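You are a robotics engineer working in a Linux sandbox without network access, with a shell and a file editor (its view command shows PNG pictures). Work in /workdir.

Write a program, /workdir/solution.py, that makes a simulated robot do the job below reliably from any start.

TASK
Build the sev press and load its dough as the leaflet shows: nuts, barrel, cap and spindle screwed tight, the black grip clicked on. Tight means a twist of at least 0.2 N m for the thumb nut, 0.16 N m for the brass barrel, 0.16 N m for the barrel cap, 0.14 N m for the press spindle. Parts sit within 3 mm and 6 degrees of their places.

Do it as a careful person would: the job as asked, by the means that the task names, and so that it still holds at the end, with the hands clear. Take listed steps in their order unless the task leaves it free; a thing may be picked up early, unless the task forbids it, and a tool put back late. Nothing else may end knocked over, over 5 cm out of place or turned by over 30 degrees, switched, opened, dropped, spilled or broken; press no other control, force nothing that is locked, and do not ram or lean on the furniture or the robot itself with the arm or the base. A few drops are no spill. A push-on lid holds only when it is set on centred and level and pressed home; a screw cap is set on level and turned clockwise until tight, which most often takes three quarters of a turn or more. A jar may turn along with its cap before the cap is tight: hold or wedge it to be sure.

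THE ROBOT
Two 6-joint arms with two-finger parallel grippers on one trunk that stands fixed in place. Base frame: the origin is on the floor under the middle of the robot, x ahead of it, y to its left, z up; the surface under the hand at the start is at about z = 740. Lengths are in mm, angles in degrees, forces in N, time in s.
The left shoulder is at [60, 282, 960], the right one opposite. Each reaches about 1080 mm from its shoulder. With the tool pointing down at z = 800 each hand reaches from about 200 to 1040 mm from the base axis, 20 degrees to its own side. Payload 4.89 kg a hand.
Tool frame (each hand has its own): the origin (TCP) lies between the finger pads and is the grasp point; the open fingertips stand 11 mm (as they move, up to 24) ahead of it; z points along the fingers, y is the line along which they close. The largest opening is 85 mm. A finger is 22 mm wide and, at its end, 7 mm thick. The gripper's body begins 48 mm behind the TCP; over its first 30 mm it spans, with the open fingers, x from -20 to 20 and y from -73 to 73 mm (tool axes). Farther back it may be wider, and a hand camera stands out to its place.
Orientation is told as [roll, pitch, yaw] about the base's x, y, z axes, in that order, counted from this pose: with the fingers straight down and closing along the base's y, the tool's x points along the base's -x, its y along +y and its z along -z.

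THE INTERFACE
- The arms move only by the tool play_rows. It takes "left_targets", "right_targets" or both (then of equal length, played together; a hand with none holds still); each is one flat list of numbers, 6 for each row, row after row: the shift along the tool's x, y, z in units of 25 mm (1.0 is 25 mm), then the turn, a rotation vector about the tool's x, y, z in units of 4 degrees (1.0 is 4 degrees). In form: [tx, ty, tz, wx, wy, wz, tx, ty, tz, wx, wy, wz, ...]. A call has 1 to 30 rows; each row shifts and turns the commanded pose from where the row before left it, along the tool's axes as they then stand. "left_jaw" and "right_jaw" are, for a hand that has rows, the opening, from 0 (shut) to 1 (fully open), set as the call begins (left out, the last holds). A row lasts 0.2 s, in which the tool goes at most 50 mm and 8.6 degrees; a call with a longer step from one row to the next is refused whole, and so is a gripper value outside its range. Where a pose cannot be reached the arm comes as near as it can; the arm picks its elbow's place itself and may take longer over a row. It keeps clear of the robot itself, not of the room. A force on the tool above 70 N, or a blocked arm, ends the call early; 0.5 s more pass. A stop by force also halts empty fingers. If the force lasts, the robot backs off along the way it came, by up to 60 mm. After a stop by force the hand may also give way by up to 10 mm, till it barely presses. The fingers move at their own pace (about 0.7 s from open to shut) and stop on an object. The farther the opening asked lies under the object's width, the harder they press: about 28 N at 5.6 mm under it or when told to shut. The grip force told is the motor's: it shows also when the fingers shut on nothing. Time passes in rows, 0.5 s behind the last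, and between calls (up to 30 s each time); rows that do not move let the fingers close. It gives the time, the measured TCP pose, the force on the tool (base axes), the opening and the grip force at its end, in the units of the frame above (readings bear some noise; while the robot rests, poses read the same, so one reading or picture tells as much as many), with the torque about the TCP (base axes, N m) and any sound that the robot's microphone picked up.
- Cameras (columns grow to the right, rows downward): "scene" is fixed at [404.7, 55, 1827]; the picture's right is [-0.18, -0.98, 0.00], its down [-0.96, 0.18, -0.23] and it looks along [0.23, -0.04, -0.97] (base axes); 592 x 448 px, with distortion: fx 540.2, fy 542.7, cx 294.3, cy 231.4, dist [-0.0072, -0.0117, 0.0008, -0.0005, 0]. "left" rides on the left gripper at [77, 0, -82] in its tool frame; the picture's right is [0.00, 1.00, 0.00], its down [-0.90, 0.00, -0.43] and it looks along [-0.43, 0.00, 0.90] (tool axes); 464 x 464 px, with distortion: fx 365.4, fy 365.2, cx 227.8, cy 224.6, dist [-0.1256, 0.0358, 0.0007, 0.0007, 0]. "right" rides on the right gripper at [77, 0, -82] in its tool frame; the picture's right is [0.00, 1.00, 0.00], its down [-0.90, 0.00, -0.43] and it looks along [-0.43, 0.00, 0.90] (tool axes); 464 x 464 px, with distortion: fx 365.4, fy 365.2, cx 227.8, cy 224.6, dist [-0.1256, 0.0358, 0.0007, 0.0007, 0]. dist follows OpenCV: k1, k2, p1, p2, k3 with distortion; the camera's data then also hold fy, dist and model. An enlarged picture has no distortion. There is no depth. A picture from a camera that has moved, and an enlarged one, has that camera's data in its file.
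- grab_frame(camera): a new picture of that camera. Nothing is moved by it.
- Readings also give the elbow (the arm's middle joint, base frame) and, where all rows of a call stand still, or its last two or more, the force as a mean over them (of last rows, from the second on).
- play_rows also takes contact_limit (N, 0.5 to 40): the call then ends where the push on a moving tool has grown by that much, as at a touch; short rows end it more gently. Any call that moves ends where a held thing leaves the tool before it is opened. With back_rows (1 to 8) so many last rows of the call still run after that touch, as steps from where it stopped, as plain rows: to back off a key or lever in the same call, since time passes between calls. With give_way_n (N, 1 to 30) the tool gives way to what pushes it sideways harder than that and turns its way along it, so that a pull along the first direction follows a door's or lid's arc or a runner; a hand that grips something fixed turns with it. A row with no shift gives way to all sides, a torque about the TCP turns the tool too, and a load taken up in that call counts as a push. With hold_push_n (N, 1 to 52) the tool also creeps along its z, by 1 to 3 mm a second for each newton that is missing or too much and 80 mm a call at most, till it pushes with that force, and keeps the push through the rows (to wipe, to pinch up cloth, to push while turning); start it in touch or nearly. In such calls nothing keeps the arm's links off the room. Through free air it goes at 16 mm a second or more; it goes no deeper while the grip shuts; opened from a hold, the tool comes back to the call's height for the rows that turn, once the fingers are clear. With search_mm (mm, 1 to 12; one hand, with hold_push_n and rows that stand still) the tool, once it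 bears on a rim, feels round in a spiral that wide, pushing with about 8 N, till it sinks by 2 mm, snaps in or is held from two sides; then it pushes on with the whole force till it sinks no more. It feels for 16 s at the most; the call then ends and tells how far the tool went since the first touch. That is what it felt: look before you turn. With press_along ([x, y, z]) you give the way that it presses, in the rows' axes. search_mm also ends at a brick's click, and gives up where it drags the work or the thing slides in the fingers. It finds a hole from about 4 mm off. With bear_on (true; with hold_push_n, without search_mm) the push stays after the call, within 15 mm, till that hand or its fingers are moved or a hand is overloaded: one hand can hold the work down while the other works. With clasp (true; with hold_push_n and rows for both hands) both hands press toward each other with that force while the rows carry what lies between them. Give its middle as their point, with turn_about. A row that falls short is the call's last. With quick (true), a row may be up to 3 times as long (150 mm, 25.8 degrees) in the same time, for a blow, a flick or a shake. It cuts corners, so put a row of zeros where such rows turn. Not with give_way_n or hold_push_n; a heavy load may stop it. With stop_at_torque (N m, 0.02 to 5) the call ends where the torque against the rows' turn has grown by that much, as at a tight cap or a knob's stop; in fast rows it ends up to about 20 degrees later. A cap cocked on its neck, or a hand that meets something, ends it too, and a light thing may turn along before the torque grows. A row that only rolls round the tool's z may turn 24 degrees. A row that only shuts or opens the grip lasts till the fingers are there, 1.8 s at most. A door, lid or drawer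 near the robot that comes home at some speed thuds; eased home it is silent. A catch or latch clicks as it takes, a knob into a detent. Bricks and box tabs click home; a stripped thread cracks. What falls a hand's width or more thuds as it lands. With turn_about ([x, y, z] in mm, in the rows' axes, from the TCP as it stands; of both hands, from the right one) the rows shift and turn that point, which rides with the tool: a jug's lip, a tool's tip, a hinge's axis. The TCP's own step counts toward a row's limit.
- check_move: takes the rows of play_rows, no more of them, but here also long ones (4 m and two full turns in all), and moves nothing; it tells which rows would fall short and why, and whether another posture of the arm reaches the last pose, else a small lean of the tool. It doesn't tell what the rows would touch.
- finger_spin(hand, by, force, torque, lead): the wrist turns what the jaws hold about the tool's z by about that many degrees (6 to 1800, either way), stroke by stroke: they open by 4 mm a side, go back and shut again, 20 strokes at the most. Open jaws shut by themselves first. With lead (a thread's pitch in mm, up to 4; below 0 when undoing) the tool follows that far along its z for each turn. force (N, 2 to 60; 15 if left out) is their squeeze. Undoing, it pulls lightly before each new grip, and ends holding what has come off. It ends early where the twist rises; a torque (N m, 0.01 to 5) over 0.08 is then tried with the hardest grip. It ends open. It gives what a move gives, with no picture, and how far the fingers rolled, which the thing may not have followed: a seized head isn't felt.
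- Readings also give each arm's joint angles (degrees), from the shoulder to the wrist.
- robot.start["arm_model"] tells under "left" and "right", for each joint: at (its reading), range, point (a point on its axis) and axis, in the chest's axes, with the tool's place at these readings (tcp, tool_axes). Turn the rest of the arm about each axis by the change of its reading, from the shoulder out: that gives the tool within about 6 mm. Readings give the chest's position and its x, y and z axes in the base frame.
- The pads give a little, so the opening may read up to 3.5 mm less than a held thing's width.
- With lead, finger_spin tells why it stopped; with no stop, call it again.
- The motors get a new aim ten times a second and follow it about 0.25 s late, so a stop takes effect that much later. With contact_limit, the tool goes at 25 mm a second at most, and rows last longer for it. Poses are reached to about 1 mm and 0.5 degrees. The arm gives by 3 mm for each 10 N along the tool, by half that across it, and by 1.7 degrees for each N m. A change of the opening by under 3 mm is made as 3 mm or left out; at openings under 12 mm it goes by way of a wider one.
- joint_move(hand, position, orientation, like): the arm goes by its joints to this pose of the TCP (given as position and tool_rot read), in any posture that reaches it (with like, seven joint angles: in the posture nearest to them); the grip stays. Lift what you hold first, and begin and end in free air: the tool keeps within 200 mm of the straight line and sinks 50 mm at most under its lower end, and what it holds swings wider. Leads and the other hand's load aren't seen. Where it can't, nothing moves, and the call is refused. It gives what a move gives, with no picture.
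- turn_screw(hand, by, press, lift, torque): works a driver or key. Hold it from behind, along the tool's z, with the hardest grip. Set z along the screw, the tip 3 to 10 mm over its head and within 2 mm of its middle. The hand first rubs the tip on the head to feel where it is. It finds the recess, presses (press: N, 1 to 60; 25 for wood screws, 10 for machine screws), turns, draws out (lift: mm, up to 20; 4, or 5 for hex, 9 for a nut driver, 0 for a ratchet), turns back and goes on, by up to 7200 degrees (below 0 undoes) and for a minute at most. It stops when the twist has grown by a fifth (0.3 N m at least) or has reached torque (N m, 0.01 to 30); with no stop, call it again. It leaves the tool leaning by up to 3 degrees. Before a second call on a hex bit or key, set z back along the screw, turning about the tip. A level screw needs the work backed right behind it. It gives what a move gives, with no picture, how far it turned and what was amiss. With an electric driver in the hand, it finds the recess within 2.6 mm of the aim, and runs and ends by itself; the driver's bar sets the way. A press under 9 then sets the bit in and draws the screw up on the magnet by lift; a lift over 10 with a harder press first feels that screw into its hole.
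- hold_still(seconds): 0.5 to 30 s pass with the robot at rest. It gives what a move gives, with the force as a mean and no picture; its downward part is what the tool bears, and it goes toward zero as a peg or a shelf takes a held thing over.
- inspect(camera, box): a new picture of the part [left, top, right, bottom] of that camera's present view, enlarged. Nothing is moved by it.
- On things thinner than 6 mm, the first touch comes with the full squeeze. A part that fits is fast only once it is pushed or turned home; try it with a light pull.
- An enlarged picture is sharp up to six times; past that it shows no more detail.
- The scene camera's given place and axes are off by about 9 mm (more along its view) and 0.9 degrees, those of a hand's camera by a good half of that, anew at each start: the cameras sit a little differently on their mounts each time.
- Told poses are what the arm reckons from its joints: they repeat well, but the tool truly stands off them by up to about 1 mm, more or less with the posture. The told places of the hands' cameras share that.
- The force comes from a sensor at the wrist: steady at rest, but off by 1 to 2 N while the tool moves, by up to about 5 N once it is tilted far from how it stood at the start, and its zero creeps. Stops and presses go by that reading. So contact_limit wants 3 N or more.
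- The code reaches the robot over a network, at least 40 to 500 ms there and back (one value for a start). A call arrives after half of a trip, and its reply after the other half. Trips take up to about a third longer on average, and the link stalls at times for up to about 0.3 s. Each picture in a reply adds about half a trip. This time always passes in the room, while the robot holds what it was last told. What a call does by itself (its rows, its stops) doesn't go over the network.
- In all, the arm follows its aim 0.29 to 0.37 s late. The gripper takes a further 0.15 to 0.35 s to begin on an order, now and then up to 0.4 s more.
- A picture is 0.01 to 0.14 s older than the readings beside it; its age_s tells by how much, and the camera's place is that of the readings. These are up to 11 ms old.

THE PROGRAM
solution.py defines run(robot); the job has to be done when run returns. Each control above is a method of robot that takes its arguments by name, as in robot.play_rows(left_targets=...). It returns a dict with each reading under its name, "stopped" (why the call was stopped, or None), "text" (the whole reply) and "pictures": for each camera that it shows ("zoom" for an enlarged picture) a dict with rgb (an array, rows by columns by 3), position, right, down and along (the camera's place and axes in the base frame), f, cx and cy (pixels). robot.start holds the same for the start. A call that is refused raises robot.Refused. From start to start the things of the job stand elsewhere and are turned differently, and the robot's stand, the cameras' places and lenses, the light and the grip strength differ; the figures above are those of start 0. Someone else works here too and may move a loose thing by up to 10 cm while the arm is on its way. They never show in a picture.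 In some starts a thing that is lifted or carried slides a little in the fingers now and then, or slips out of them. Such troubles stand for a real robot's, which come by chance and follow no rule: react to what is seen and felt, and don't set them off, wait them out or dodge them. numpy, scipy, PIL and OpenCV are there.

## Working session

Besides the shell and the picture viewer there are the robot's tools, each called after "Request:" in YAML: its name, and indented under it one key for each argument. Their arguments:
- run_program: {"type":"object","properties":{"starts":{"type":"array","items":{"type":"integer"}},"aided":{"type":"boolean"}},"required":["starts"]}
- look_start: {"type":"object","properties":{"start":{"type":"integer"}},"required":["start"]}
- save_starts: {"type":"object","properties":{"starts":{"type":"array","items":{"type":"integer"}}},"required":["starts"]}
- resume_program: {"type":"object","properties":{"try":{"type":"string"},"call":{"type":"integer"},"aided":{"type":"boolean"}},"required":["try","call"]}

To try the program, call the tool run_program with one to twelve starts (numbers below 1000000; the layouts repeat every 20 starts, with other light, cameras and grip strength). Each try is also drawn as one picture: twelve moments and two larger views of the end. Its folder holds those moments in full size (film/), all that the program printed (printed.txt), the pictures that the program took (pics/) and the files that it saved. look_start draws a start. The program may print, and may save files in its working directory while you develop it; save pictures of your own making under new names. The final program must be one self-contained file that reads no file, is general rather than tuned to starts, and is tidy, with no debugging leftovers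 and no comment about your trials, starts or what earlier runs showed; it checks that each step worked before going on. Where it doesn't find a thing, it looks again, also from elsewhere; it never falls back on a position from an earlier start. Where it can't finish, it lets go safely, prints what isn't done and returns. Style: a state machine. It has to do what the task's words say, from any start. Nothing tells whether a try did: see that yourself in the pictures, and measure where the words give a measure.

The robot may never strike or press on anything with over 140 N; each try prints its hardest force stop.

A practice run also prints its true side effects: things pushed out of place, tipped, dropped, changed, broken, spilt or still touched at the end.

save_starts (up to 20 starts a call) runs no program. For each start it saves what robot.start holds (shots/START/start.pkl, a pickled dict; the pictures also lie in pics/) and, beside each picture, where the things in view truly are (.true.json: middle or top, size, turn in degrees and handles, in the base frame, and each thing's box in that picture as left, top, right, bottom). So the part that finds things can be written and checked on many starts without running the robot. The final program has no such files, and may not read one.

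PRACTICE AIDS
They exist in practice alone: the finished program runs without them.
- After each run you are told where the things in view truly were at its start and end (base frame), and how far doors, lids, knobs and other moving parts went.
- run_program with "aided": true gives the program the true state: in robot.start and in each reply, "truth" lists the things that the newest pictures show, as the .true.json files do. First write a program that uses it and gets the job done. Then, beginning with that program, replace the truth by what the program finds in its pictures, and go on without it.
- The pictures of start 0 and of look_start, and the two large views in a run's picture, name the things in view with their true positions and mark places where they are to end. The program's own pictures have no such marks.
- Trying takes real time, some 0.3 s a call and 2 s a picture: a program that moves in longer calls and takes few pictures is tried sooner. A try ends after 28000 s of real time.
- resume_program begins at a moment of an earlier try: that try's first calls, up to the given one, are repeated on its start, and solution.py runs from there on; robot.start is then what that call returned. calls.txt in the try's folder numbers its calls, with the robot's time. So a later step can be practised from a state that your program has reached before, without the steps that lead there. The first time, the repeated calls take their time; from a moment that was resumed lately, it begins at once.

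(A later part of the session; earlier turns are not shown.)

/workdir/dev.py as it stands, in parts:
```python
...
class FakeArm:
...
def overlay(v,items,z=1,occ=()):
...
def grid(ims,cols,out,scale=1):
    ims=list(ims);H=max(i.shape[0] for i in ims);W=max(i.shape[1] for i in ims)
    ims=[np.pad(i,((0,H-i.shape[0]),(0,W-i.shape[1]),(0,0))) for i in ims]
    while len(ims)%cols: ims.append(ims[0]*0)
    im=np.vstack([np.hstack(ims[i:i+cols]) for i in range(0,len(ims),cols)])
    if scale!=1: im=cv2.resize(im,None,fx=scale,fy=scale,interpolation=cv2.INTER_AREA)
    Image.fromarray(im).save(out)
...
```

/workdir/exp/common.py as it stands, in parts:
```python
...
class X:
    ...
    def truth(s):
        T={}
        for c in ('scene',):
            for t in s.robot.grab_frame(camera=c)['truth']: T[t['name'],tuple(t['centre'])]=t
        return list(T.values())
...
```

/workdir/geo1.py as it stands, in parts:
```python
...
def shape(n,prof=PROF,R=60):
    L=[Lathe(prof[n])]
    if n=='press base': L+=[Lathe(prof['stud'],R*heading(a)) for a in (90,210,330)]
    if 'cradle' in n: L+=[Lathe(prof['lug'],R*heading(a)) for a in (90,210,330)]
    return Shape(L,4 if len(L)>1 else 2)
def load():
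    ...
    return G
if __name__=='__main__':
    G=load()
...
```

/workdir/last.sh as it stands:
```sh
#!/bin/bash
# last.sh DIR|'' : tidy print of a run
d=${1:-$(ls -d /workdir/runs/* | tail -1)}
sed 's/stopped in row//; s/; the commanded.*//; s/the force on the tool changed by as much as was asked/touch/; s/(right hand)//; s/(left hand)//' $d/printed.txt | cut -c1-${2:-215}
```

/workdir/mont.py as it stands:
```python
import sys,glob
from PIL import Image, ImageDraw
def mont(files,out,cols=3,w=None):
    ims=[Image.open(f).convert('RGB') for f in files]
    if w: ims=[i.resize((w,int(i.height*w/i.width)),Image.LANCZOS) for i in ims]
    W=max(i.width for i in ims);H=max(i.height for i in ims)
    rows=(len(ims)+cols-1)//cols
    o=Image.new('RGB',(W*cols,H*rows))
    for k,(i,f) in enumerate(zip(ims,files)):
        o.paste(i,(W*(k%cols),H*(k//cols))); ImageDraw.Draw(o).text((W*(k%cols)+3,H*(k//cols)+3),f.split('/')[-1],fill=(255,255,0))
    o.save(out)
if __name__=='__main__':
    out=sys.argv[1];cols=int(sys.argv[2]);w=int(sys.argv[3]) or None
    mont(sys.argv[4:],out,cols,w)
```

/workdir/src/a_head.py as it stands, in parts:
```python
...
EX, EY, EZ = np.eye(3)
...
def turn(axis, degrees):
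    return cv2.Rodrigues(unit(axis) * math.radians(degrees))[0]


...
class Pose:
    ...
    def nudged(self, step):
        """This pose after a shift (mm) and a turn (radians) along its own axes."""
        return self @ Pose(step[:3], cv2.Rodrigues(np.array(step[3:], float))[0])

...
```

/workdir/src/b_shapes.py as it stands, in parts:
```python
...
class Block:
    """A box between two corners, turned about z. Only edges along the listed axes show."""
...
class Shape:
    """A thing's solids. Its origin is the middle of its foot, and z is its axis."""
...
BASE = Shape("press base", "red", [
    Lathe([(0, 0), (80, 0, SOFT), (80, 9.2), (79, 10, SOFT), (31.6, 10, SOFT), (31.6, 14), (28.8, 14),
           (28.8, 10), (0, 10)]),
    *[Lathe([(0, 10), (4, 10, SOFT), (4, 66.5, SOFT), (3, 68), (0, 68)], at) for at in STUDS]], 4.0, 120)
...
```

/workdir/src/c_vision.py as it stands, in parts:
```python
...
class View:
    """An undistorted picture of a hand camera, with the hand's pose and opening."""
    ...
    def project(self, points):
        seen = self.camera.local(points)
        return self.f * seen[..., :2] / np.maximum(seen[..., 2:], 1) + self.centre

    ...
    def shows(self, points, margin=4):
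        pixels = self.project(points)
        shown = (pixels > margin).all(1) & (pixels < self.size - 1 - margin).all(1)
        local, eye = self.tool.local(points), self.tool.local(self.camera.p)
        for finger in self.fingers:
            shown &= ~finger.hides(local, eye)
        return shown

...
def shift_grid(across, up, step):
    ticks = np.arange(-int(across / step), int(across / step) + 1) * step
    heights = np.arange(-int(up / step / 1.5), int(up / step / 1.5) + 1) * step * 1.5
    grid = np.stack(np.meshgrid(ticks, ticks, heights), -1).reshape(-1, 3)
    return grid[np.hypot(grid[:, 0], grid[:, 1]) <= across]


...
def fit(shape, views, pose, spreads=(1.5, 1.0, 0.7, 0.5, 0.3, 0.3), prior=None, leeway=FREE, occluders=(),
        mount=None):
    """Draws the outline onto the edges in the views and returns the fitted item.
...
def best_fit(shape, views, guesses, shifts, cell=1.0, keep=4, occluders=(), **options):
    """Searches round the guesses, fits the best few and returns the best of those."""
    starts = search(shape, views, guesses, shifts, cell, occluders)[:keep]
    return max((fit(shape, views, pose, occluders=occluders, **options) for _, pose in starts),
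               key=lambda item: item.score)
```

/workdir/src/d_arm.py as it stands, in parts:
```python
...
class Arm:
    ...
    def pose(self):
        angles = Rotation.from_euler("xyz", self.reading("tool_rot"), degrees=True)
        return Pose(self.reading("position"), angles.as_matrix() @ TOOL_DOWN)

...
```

```bash
cd /workdir; ./last.sh '' 170 | grep -v TRUE | awk '/^(nut|barrel) (undo )?[0-9]/{printf "%s | ",$0;next}{print}' | sed 's/| nut /| /g; s/| barrel /| /g'; grep TRUE runs/011*/printed.txt | grep -e 809 -e 81 -e brass -e base
```

```text
gripped: t150.1 p[522.6, 305.5, 777.5] r[0.0, 0.0, 0.3] F[-0.1, 0.1, -0.5] T[0.0, -0.01, 0.02] w25.7 g22.7 stop=None 
above: t160.4 p[699.6, 69.9, 840.2] r[0.0, 0.0, 146.5] F[0.1, -0.5, -0.4] T[0.07, 0.01, 0.03] w25.7 g22.8 stop=None 
nut down: t162.6 p[699.7, 70.1, 836.2] r[0.0, 0.0, 146.4] F[0.4, -0.1, -0.1] T[-0.01, 0.01, 0.03] w25.7 g22.4 stop= 8 : touch
search: t180.0 p[699.0, 69.7, 834.9] r[0.0, 0.4, 145.7] F[-10.4, 4.8, 6.0] T[0.13, 0.15, 0.02] w23.5 g18.5 stop=None 
, 112.8, 96.7, 90.0, -28.7]
right_elbow: [-39.8, -357.0, 1367.9]
left joints allow a turn about the tool's z of: [330.0, -10.0]
the left tool went since the first touch: [-0.7, 0.0, -1.7]
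chest position: [-0.4, 0.1, 960.2]
chest axes: [[1.0, 0.0, 0.0004], [0.0, 1.0, -0.0001], [-0.0004, 0.0001, 1.0]]
pull: t181.4 p[699.0, 69.7, 834.9] r[0.0, 0.3, 145.6] F[-0.4, 0.1, -0.5] T[0.04, 0.05, 0.02] w23.5 g18.7 stop= 3 : touch
down again: t182.4 p[699.0, 69.7, 834.9] r[0.0, 0.3, 145.6] F[-0.4, 0.2, 1.5] T[0.0, 0.01, 0.01] w23.5 g18.7 stop=None 
roll: t186.6 p[699.0, 69.6, 833.3] r[0.3, 0.1, 176.8] F[0.1, -0.1, 2.7] T[0.02, 0.02, 0.05] w23.5 g25.0 stop=None 
pull: t188.7 p[699.0, 69.6, 833.3] r[0.3, 0.1, 176.6] F[-0.4, -0.2, -1.1] T[0.06, 0.03, 0.01] w23.5 g25.0 stop= 6 : touch
gripped: t205.1 p[544.6, 227.8, 776.9] r[0.0, 0.3, 0.0] F[-0.5, -0.1, -0.5] T[0.01, -0.07, 0.04] w25.7 g20.0 stop=None 
above: t215.5 p[622.1, 141.5, 841.2] r[-0.2, -0.1, 150.6] F[0.0, -0.5, -0.5] T[0.06, 0.02, 0.01] w25.7 g20.4 stop=None 
nut down: t218.0 p[621.9, 141.6, 836.0] r[-0.3, 0.0, 150.6] F[0.3, -0.6, 0.2] T[0.05, 0.01, 0.03] w25.7 g20.6 stop= 9 : touch
pull: t220.0 p[621.9, 141.3, 839.1] r[-0.3, -0.1, 150.6] F[0.3, -0.6, -1.4] T[0.07, 0.05, 0.02] w25.7 g20.5 stop=None 
down again: t221.9 p[622.0, 141.8, 836.0] r[0.2, 0.1, 150.7] F[-0.3, 0.2, 1.4] T[0.12, 0.02, 0.03] w25.7 g20.3 stop=None 
nut roll: t226.4 p[622.0, 141.6, 833.9] r[0.1, 0.0, -178.3] F[-0.1, 0.3, 2.2] T[0.04, 0.06, 0.05] w25.7 g25.6 stop=None 
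nut roll: t236.3 p[622.3, 141.7, 833.3] r[-0.1, 0.1, -177.7] F[-0.2, 3.7, 1.9] T[0.0, 0.03, 0.05] w25.2 g25.6 stop=None 
nut roll: t246.1 p[622.6, 141.9, 830.9] r[-0.1, 0.0, -178.7] F[-0.6, 3.2, 3.0] T[0.04, -0.02, 0.05] w23.5 g25.9 stop=None 
nut roll: t256.0 p[622.5, 141.7, 829.8] r[-0.1, 0.1, -177.7] F[0.3, 2.5, 2.8] T[0.1, 0.1, 0.04] w25.2 g25.9 stop=None 
nut roll: t264.6 p[622.5, 141.7, 828.7] r[0.0, 0.0, -35.8] F[1.7, -0.8, -0.6] T[0.15, 0.02, -0.28] w23.5 g25.7 stop= 10 : the torque grew by the amount asked
start: t270.3 p[622.5, 141.8, 828.6] r[0.1, -0.1, 151.9] F[-0.2, -0.2, 0.5] T[0.13, 0.0, 0.0] w24.7 g25.5 stop=None 
nut 1631.2 0.47 24.0 -0.7  | 1635.3 0.38 24.5 -0.8  | 1639.6 0.34 25.2 -0.5  | 1643.5 0.27 25.2 0.4  | 1647.6 0.26 25.7 -0.4  | 1651.8 0.22 25.7 -0.7  | 1655.8 0.19 25.7 -0.6  | 1659.9 0.13 25.2 -0.4  | 1664.1 0.07 24.7 0.0  | 1668.0 0.02 24.5 -0.2  | 1671.8 0.09 24.0 0.1  | 1675.2 0.4 23.5 0.1  | 1679.3 0.41 24.5 -0.8  | 1683.6 0.33 24.7 -0.8  | 1687.5 0.31 25.2 0.1  | 1691.5 0.29 25.7 -0.5  | 1695.7 0.24 25.7 -0.3  | 1699.5 0.19 25.7 -0.3  | 1703.6 0.13 25.2 -0.3  | 1707.7 0.09 25.2 -0.3  | 1712.0 0.05 24.7 -0.2  | 1716.1 -0.03 24.0 -0.3  | 1719.4 0.25 23.5 -0.7  | 1723.1 0.43 24.0 0.2  | 1727.4 0.37 24.5 -0.4  | 1731.5 0.35 24.7 -0.9  | 1735.5 0.29 25.2 -0.3  | 1739.8 0.26 25.7 -0.3  | 1743.6 0.22 25.7 0.4  | 1747.9 0.18 25.7 -0.5  | 1752.0 0.11 25.2 0.0  | 1755.8 0.06 24.7 -0.1  | rest: t311.0 p[622.2, 141.9, 828.3] r[-0.1, 0.0, 16.1] F[-0.4, -0.6, 0.0] T[0.07, 0.07, 0.0] w24.7 g25.2 stop=None 
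nut undo 1754.9 -0.29 25.2 | undo 1752.6 -0.22 25.2 | undo 1750.7 -0.25 25.2 | undo 1748.4 -0.23 25.7 | undo 1746.7 -0.22 25.7 | undo 1744.4 -0.16 25.7 | gripped: t333.5 p[742.4, -214.1, 807.9] r[0.1, 0.1, 0.1] F[-0.1, -0.5, 0.1] T[0.05, 0.06, 0.02] w49.2 g25.7 stop=None 
barrel down: t346.9 p[639.5, 84.4, 867.3] r[0.4, 0.3, -164.2] F[3.1, 0.7, -2.4] T[0.01, -0.03, 0.01] w49.2 g25.5 stop= 5 : touch
barrel roll: t351.8 p[639.8, 84.2, 864.7] r[0.1, 0.0, -133.2] F[3.7, 0.0, -0.7] T[0.04, 0.06, 0.01] w49.2 g25.5 stop=None 
barrel roll: t362.0 p[639.8, 84.1, 861.6] r[0.1, 0.0, -115.0] F[3.2, 0.2, 2.3] T[-0.06, 0.13, 0.04] w48.7 g25.3 stop=None 
start: t368.5 p[638.5, 84.1, 860.4] r[0.2, 0.2, -163.6] F[0.5, 0.2, -0.4] T[-0.04, 0.08, 0.0] w48.7 g25.9 stop=None 
barrel 652.0 0.03 48.7 -0.4  | 664.1 0.05 48.7 -0.9  | 676.3 0.04 48.7 -0.8  | 688.2 0.04 48.7 -0.6  | 699.9 0.11 48.7 1.3  | 704.1 0.16 48.7 1.4  | 707.7 0.19 48.7 1.4  | 711.6 0.24 48.7 -0.6  | 715.7 0.28 48.7 -0.3  | 719.7 0.31 48.7 -0.5  | 723.3 0.57 48.7 -0.5  | 727.0 0.52 49.2 -0.3  | 731.4 0.44 49.2 -0.5  | 735.3 0.33 49.2 -0.4  | 739.8 0.15 48.7 0.4  | 743.6 0.27 48.5 0.9  | 747.1 0.66 48.7 0.4  | 751.4 0.5 49.2 1.2  | 755.5 0.36 49.2 -0.3  | 759.6 0.29 49.2 0.8  | 764.0 0.12 48.7 0.1  | 767.4 0.43 48.5 1.2  | 771.2 0.65 48.7 0.5  | 775.5 0.46 49.2 1.3  | 779.5 0.35 49.2 -0.7  | 783.7 0.3 49.2 1.3  | 787.8 0.14 48.7 0.1  | 791.1 0.59 48.5 1.3  | 795.2 0.6 49.2 1.2  | 799.4 0.44 49.2 -0.4  | 803.4 0.36 49.2 0.2  | 807.5 0.32 49.2 -0.4  | rest: t409.7 p[639.9, 83.1, 860.0] r[-0.5, -0.1, 28.9] F[4.6, -2.1, -0.4] T[0.02, 0.09, 0.31] w49.2 g25.9 stop=None 
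barrel undo 806.6 -0.29 49.2 | undo 804.8 -0.29 49.2 | undo 802.9 -0.3 49.2 | undo 800.9 -0.29 49.2 | undo 798.9 -0.25 49.2 | undo 796.8 -0.22 49.2 |    TRUE thumb nut [700.0, 69.0, 813.0] 64.0 0 [806.0, 821.0]
   TRUE thumb nut [623.0, 142.0, 809.0] 120.0 0 [802.0, 817.0]
   TRUE thumb nut [699.0, 71.0, 813.0] 65.0 0 [806.0, 821.0]
   TRUE brass barrel [640.0, 83.0, 836.0] -22.0 0 [803.0, 868.0]
   TRUE press base [640.0, 83.0, 774.0] -105.0 0 [740.0, 808.0]
```

```bash
cd /workdir
python3 - <<'E'
import json,glob
for s in range(20):
    for c in ['scene','left','right']:
        for t in json.load(open(f'/workdir/shots/{s}/pics/000_{c}.true.json'))['things']:
            if 'board' in t['name'] or 'leaf' in t['name']: print(s,c,t)
E
python3 mont.py v/a.png 4 460 runs/004_start9/pics/031_right.png runs/004_start9/pics/032_zoom.png runs/011_start4/film/*0[38]*.png; ls runs/011_start4/film; cat runs/004_start9/pics/032_zoom.json; grep -h board runs/01*/pics/*.json | head -3
```

```text
00_139s.png
01_156s.png
02_190s.png
03_202s.png
04_226s.png
05_256s.png
06_285s.png
07_317s.png
08_341s.png
09_382s.png
10_419s.png
11_419s.png
{"position": [373.1, -51.4, 931.6], "right": [-0.0015, 1.0, 0.0033], "down": [0.9017, -0.0001, 0.4325], "along": [0.4325, 0.0036, -0.9016], "f": 824.1, "cx": 297.6, "cy": 290.2, "age_s": 0.088}
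```

```bash
cd /workdir && cat > t3.py <<'E'
exec(open('dev.py').read())
def load(s):
    D=pickle.load(open(f'runs/006_start{s}/survey.pkl','rb'))
    return [View(d['pic'],FakeArm(d)) for d in D]
def ortho(vs,z,cell=1.):
    xs=np.arange(1050,300,-cell);ys=np.arange(650,-520,-cell)
    P=np.stack(np.broadcast_arrays(xs[:,None],ys[None],z),-1)
    best=np.full(P.shape[:2],1e9);im=np.zeros(P.shape,np.uint8)
    for v in vs:
        uv=v.project(P).astype(np.float32);ok=(uv>2).all(-1)&(uv[...,0]<461)&(uv[...,1]<400)
        ok&=~((uv[...,1]>270)&(abs(uv[...,0]-230)>95))
        d=np.where(ok,np.linalg.norm(P[...,:2]-v.camera.p[:2],axis=-1),1e9)
        w=cv2.remap(v.rgb,uv,None,cv2.INTER_LINEAR);m=d<best;im[m]=w[m];best[m]=d[m]
    return im
if __name__=='__main__':
  ims=[]
  for s in (4,6):
    im=ortho(load(s),749.)
    for x in range(400,1001,100): cv2.putText(im,str(x),(0,1050-x+4),0,.4,(0,0,255));im[1050-x,::6]=(0,0,255)
    for y in range(-500,601,100): cv2.putText(im,str(y),(650-y-10,745),0,.4,(0,0,255));im[::6,650-y]=(0,0,255)
    ims.append(im)
  grid(ims,1,'v/a.png')
E
python3 t3.py
```

```text
(no output)
```

View /workdir/v/a.png

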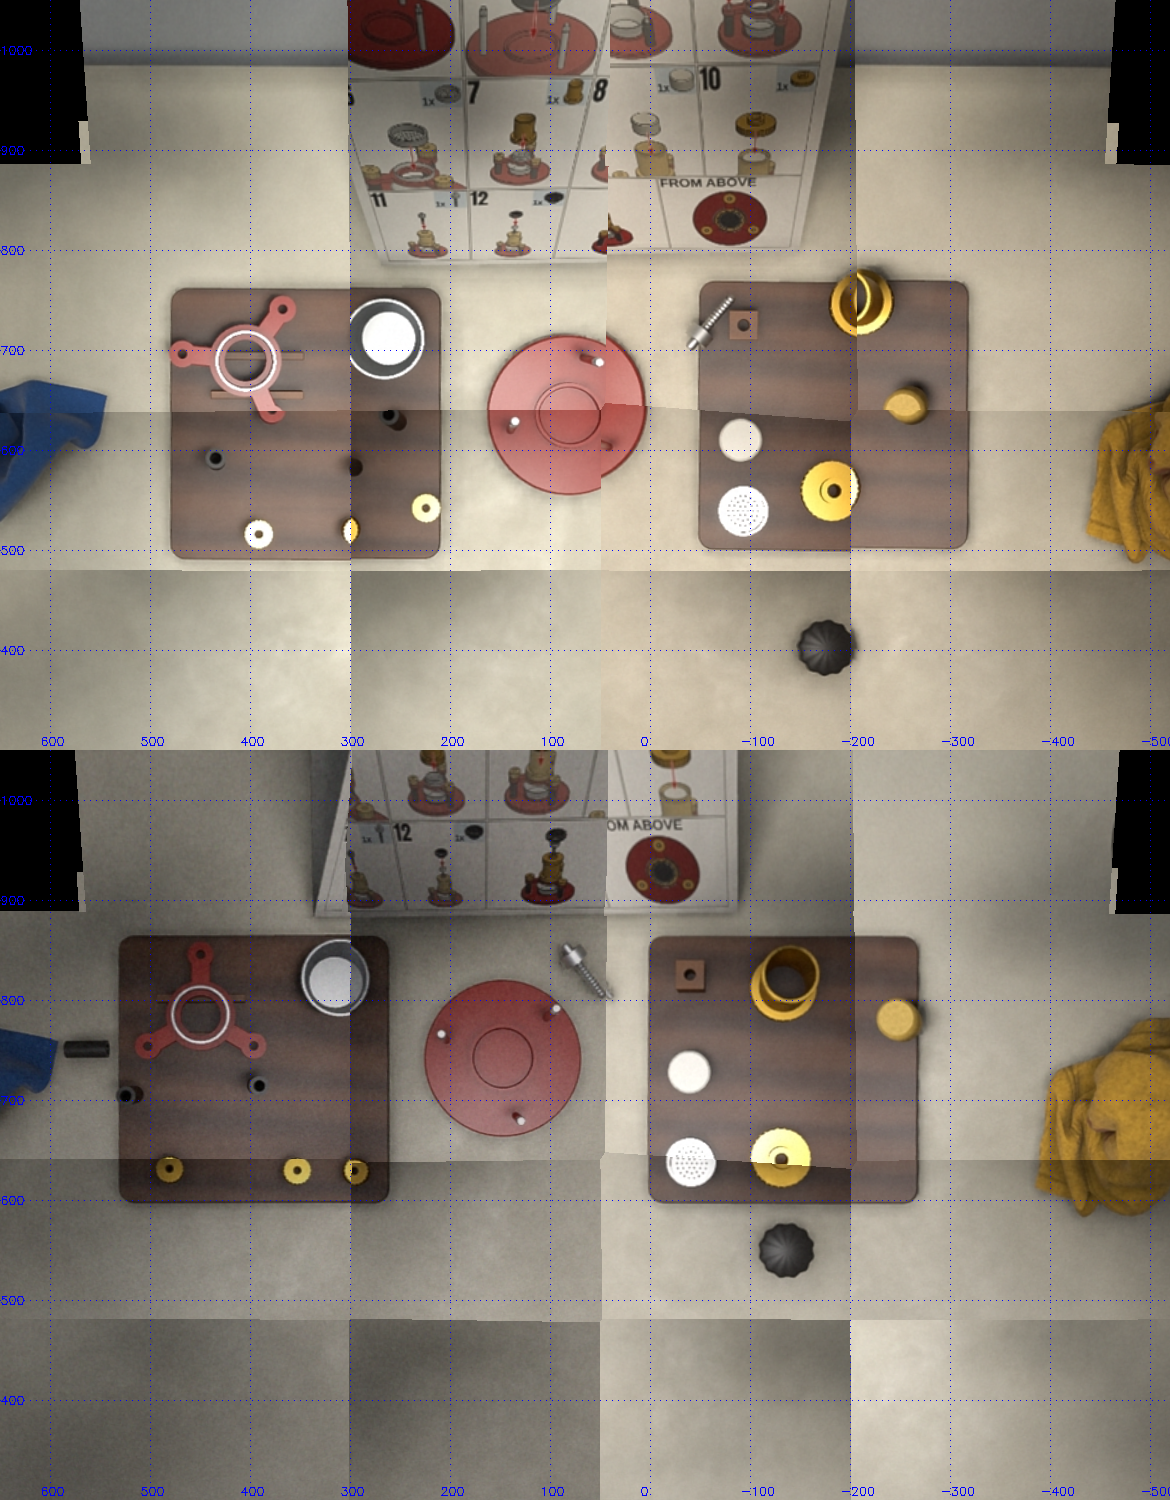

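```bash
cd /workdir
cat > t4.py <<'E'
exec(open('t3.py').read().split("if __name__")[0])
ims=[]
for s in (4,9,1):
    vs=load(s);T=truth(s);b=[t for t in T if t['name']=='press base'][0]
    B=Pose([*b['centre'][:2],740],turn(EZ,b['yaw']))
    for h in('left','right'):
        m=np.zeros(6);w=[v for v in vs if v.hand==h and v.shows(B.p[None],10)[0]]
        it=fit(BASE,w,B,(8,5,3,2,1,1,.7,.5),leeway=(.5,.5,.5,.1,.1,1),mount=m)
        for v in vs:
            if v.hand==h: v.camera=v.told.nudged(m)
        print(s,h,len(w),it.score,m[:3].round(1),np.degrees(m[3:]).round(2))
    bx,by={4:(630,80),9:(680,90),1:(730,140)}[s]
    v=min((v for v in vs if v.hand=='left'),key=lambda v:np.linalg.norm(v.camera.p[:2]-[bx+50,by+330]))
    xs=np.arange(bx+150,bx-50,-.4);ys=np.arange(by+420,by+200,-.4)
    P=np.stack(np.broadcast_arrays(xs[:,None],ys[None],757.),-1)
    im=cv2.remap(v.rgb,v.project(P).astype(np.float32),None,cv2.INTER_CUBIC)
    for d in range(-40,141,20): im[int((150-d)/.4),::6]=(0,255,255);cv2.putText(im,str(d),(0,int((150-d)/.4)),0,.4,(0,0,255))
    for d in range(-60,141,20): im[::6,int((155-d)/.4)]=(0,255,255);cv2.putText(im,str(d),(int((155-d)/.4),495),0,.4,(0,0,255))
    ims.append(im)
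    if s==4:
      for lean in (20,25,30,35,40):
       for L in (297,):
        sh=Shape('l','pale',[Block((0,-210,0),(1,210,L))],8)
        w=[v for v in vs if v.camera.p[0]>500]
        it=best_fit(sh,w,[Pose([bx+160,by,740],turn(EY,lean))],shift_grid(16,0,2),2,spreads=(5,3,2,1,1),leeway=(20,20,3,1,10,3))
        print(lean,round(it.score,2),it.pose.p.round(),round(it.pose.tilt,1))
      ims+=[overlay(v,[it]) for v in w if v.camera.p[0]>700 and abs(v.camera.p[1]-by)<200]
grid(ims,3,'v/a.png')
E
python3 t4.py
```

```text
4 left 3 0.7859098634108951 [1.  3.3 7.9] [ 0.27 -0.01 -0.4 ]
4 right 3 0.7373343058969432 [-0.2 -2.7 -7.4] [-0.04 -0.04 -0.78]
20 0.36 [792.  64. 741.] 21.1
25 0.46 [790.  62. 746.] 26.8
30 0.51 [790.  61. 744.] 30.3
35 0.44 [793.  70. 739.] 34.7
40 0.42 [792.  67. 740.] 39.1
9 left 3 0.7636465836042863 [-2.2 -4.9  0.1] [-0.3   0.28  0.16]
9 right 3 0.4263268175851244 [ 1.3  6.5 -0.1] [ 0.21 -1.07 -0.68]
1 left 4 0.5433493401497445 [-2.7  0.6  6. ] [ 0.54 -0.35 -0.06]
1 right 3 0.6198900902289096 [4.  1.4 1.6] [-0.39 -0.07  0.42]
```

View /workdir/v/a.png

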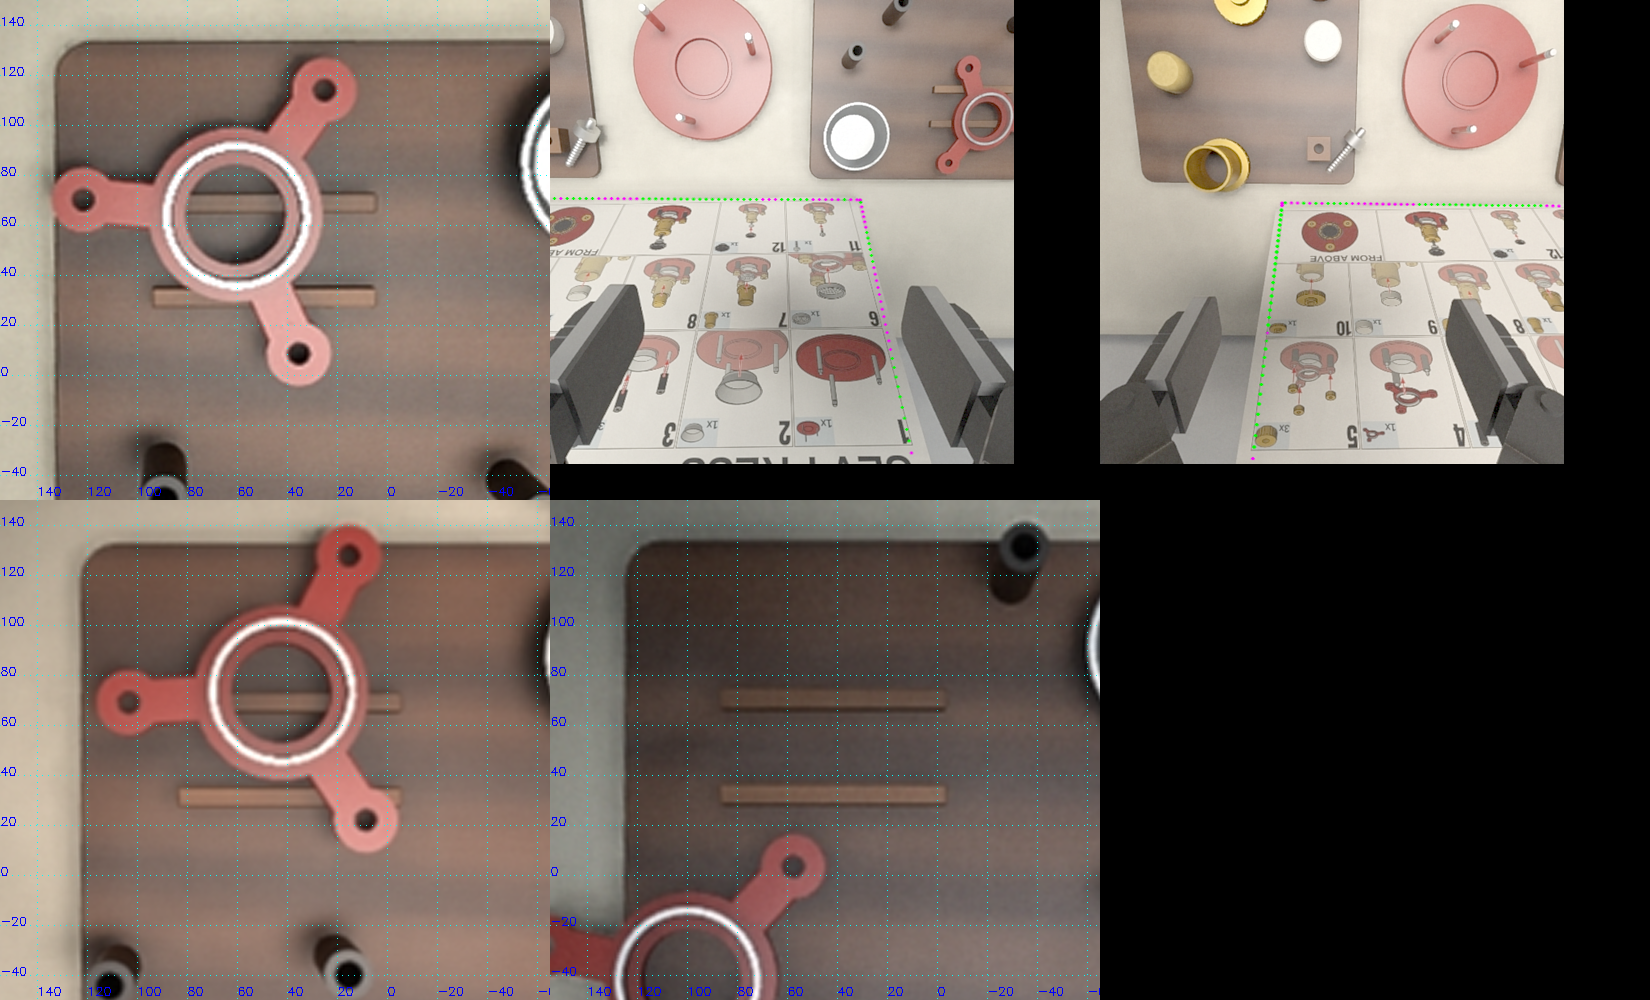

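```bash
cd /workdir && cat > t5.py <<'E'
exec(open('t3.py').read().split("if __name__")[0])
def calibrated(s):
    vs=load(s);T=truth(s);b=[t for t in T if t['name']=='press base'][0]
    B=Pose([*b['centre'][:2],740],turn(EZ,b['yaw']))
    for h in('left','right'):
        w=[v for v in vs if v.hand==h and v.shows(B.p[None],10)[0]]
        best=None
        for t in range(8):
            m=np.r_[np.random.RandomState(t).randn(3)*4*(t>0),0,0,0]
            it=fit(BASE,w,B,(6,4,3,2,1,1,.7,.5),leeway=(.5,.5,.5,.1,.1,1),mount=m)
            if best is None or it.score>best[0]: best=(it.score,m)
        for v in vs:
            if v.hand==h: v.camera=v.told.nudged(best[1])
        print(s,h,round(best[0],2),best[1][:3].round(1))
    return vs
import os
if not os.path.exists('cams.pkl'):
    pickle.dump({s:[(v.camera.p,v.camera.R) for v in calibrated(s)] for s in range(12)},open('cams.pkl','wb'))
def views(s):
    vs=load(s)
    for v,(p,R) in zip(vs,pickle.load(open('cams.pkl','rb'))[s]): v.camera=Pose(p,R)
    return vs
E
cat > t6.py <<'E'
exec(open('t5.py').read())
ims=[]
for s in (1,3,6,10):
    vs=views(s);t=time.time()
    xs=np.arange(1000,260,-2.);ys=np.arange(700,-560,-2.)
    P=np.stack(np.broadcast_arrays(xs[:,None],ys[None],750.),-1)
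    layers=[]
    for v in vs:
        uv=v.project(P);ok=((uv>4)&(uv<459)).all(-1);ok[ok]=v.shows(P[ok])
        ok=cv2.erode(ok.astype(np.uint8),np.ones((11,11)))>0
        c=cv2.remap(v.image,uv.astype(np.float32),None,cv2.INTER_LINEAR)
        lum=c.sum(2);lo,hi=np.percentile(lum[ok],(55,90))
        c=c/np.median(c[ok&(lum>lo)&(lum<hi)],axis=0)
        layers.append((c,ok))
    res=[]
    for c,ok in layers:
        g=np.sqrt((cv2.Sobel(c,-1,1,0)**2+cv2.Sobel(c,-1,0,1)**2).sum(2))/8
        res.append(np.where(ok,cv2.GaussianBlur(g,(0,0),2),np.nan))
    C=np.array([np.where(ok[...,None],c,np.nan) for c,ok in layers])
    import warnings;warnings.simplefilter('ignore')
    med=np.nan_to_num(np.nanmedian(C,0),nan=1);print(time.time()-t)
    ims.append(np.clip(med*190,0,255).astype(np.uint8))
    ims.append(np.repeat(np.clip(np.nan_to_num(np.nanmedian(res,0))*4000,0,255).astype(np.uint8)[...,None],3,2))
grid(ims,2,'v/a.png')
E
python3 t6.py
```

```text
0 left 0.73 [-1.1  0.9  0.5]
0 right 0.78 [ 1. -1.  3.]
1 left 0.49 [-4.4 -8.8  4.9]
1 right 0.61 [10.   2.8 -2.2]
2 left 0.74 [ 5.3 -2.6 -5.1]
2 right 0.69 [ 6.9  4.6 -4.5]
3 left 0.74 [4.2 1.6 9.3]
3 right 0.69 [12.5  3.2 -3. ]
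4 left 0.79 [0.6 3.5 7.7]
4 right 0.72 [ 0.1 -3.1 -7.4]
5 left 0.74 [-5.  -5.5 -1.8]
5 right 0.74 [ 1.  -1.  -0.3]
6 left 0.73 [-4.2 -4.1 -8.7]
6 right 0.74 [  1.3   1.6 -13.4]
7 left 0.56 [  1.2  -1.1 -12.1]
7 right 0.74 [ 7.5 -1.9 -0.7]
8 left 0.75 [ 3.7 -1.1  0.5]
8 right 0.78 [-0.1  2.   6.9]
9 left 0.77 [-1.7 -5.1  0.2]
9 right 0.52 [-1.1  8.2 -1. ]
10 left 0.74 [2.4 0.8 5.2]
10 right 0.73 [ 5.1 -5.2 -0.1]
11 left 0.75 [-1.3 -0.4 -2.6]
11 right 0.77 [ 2.6 -5.  -1.3]
2.1963067054748535
1.941249132156372
1.8883883953094482
1.7888381481170654
```

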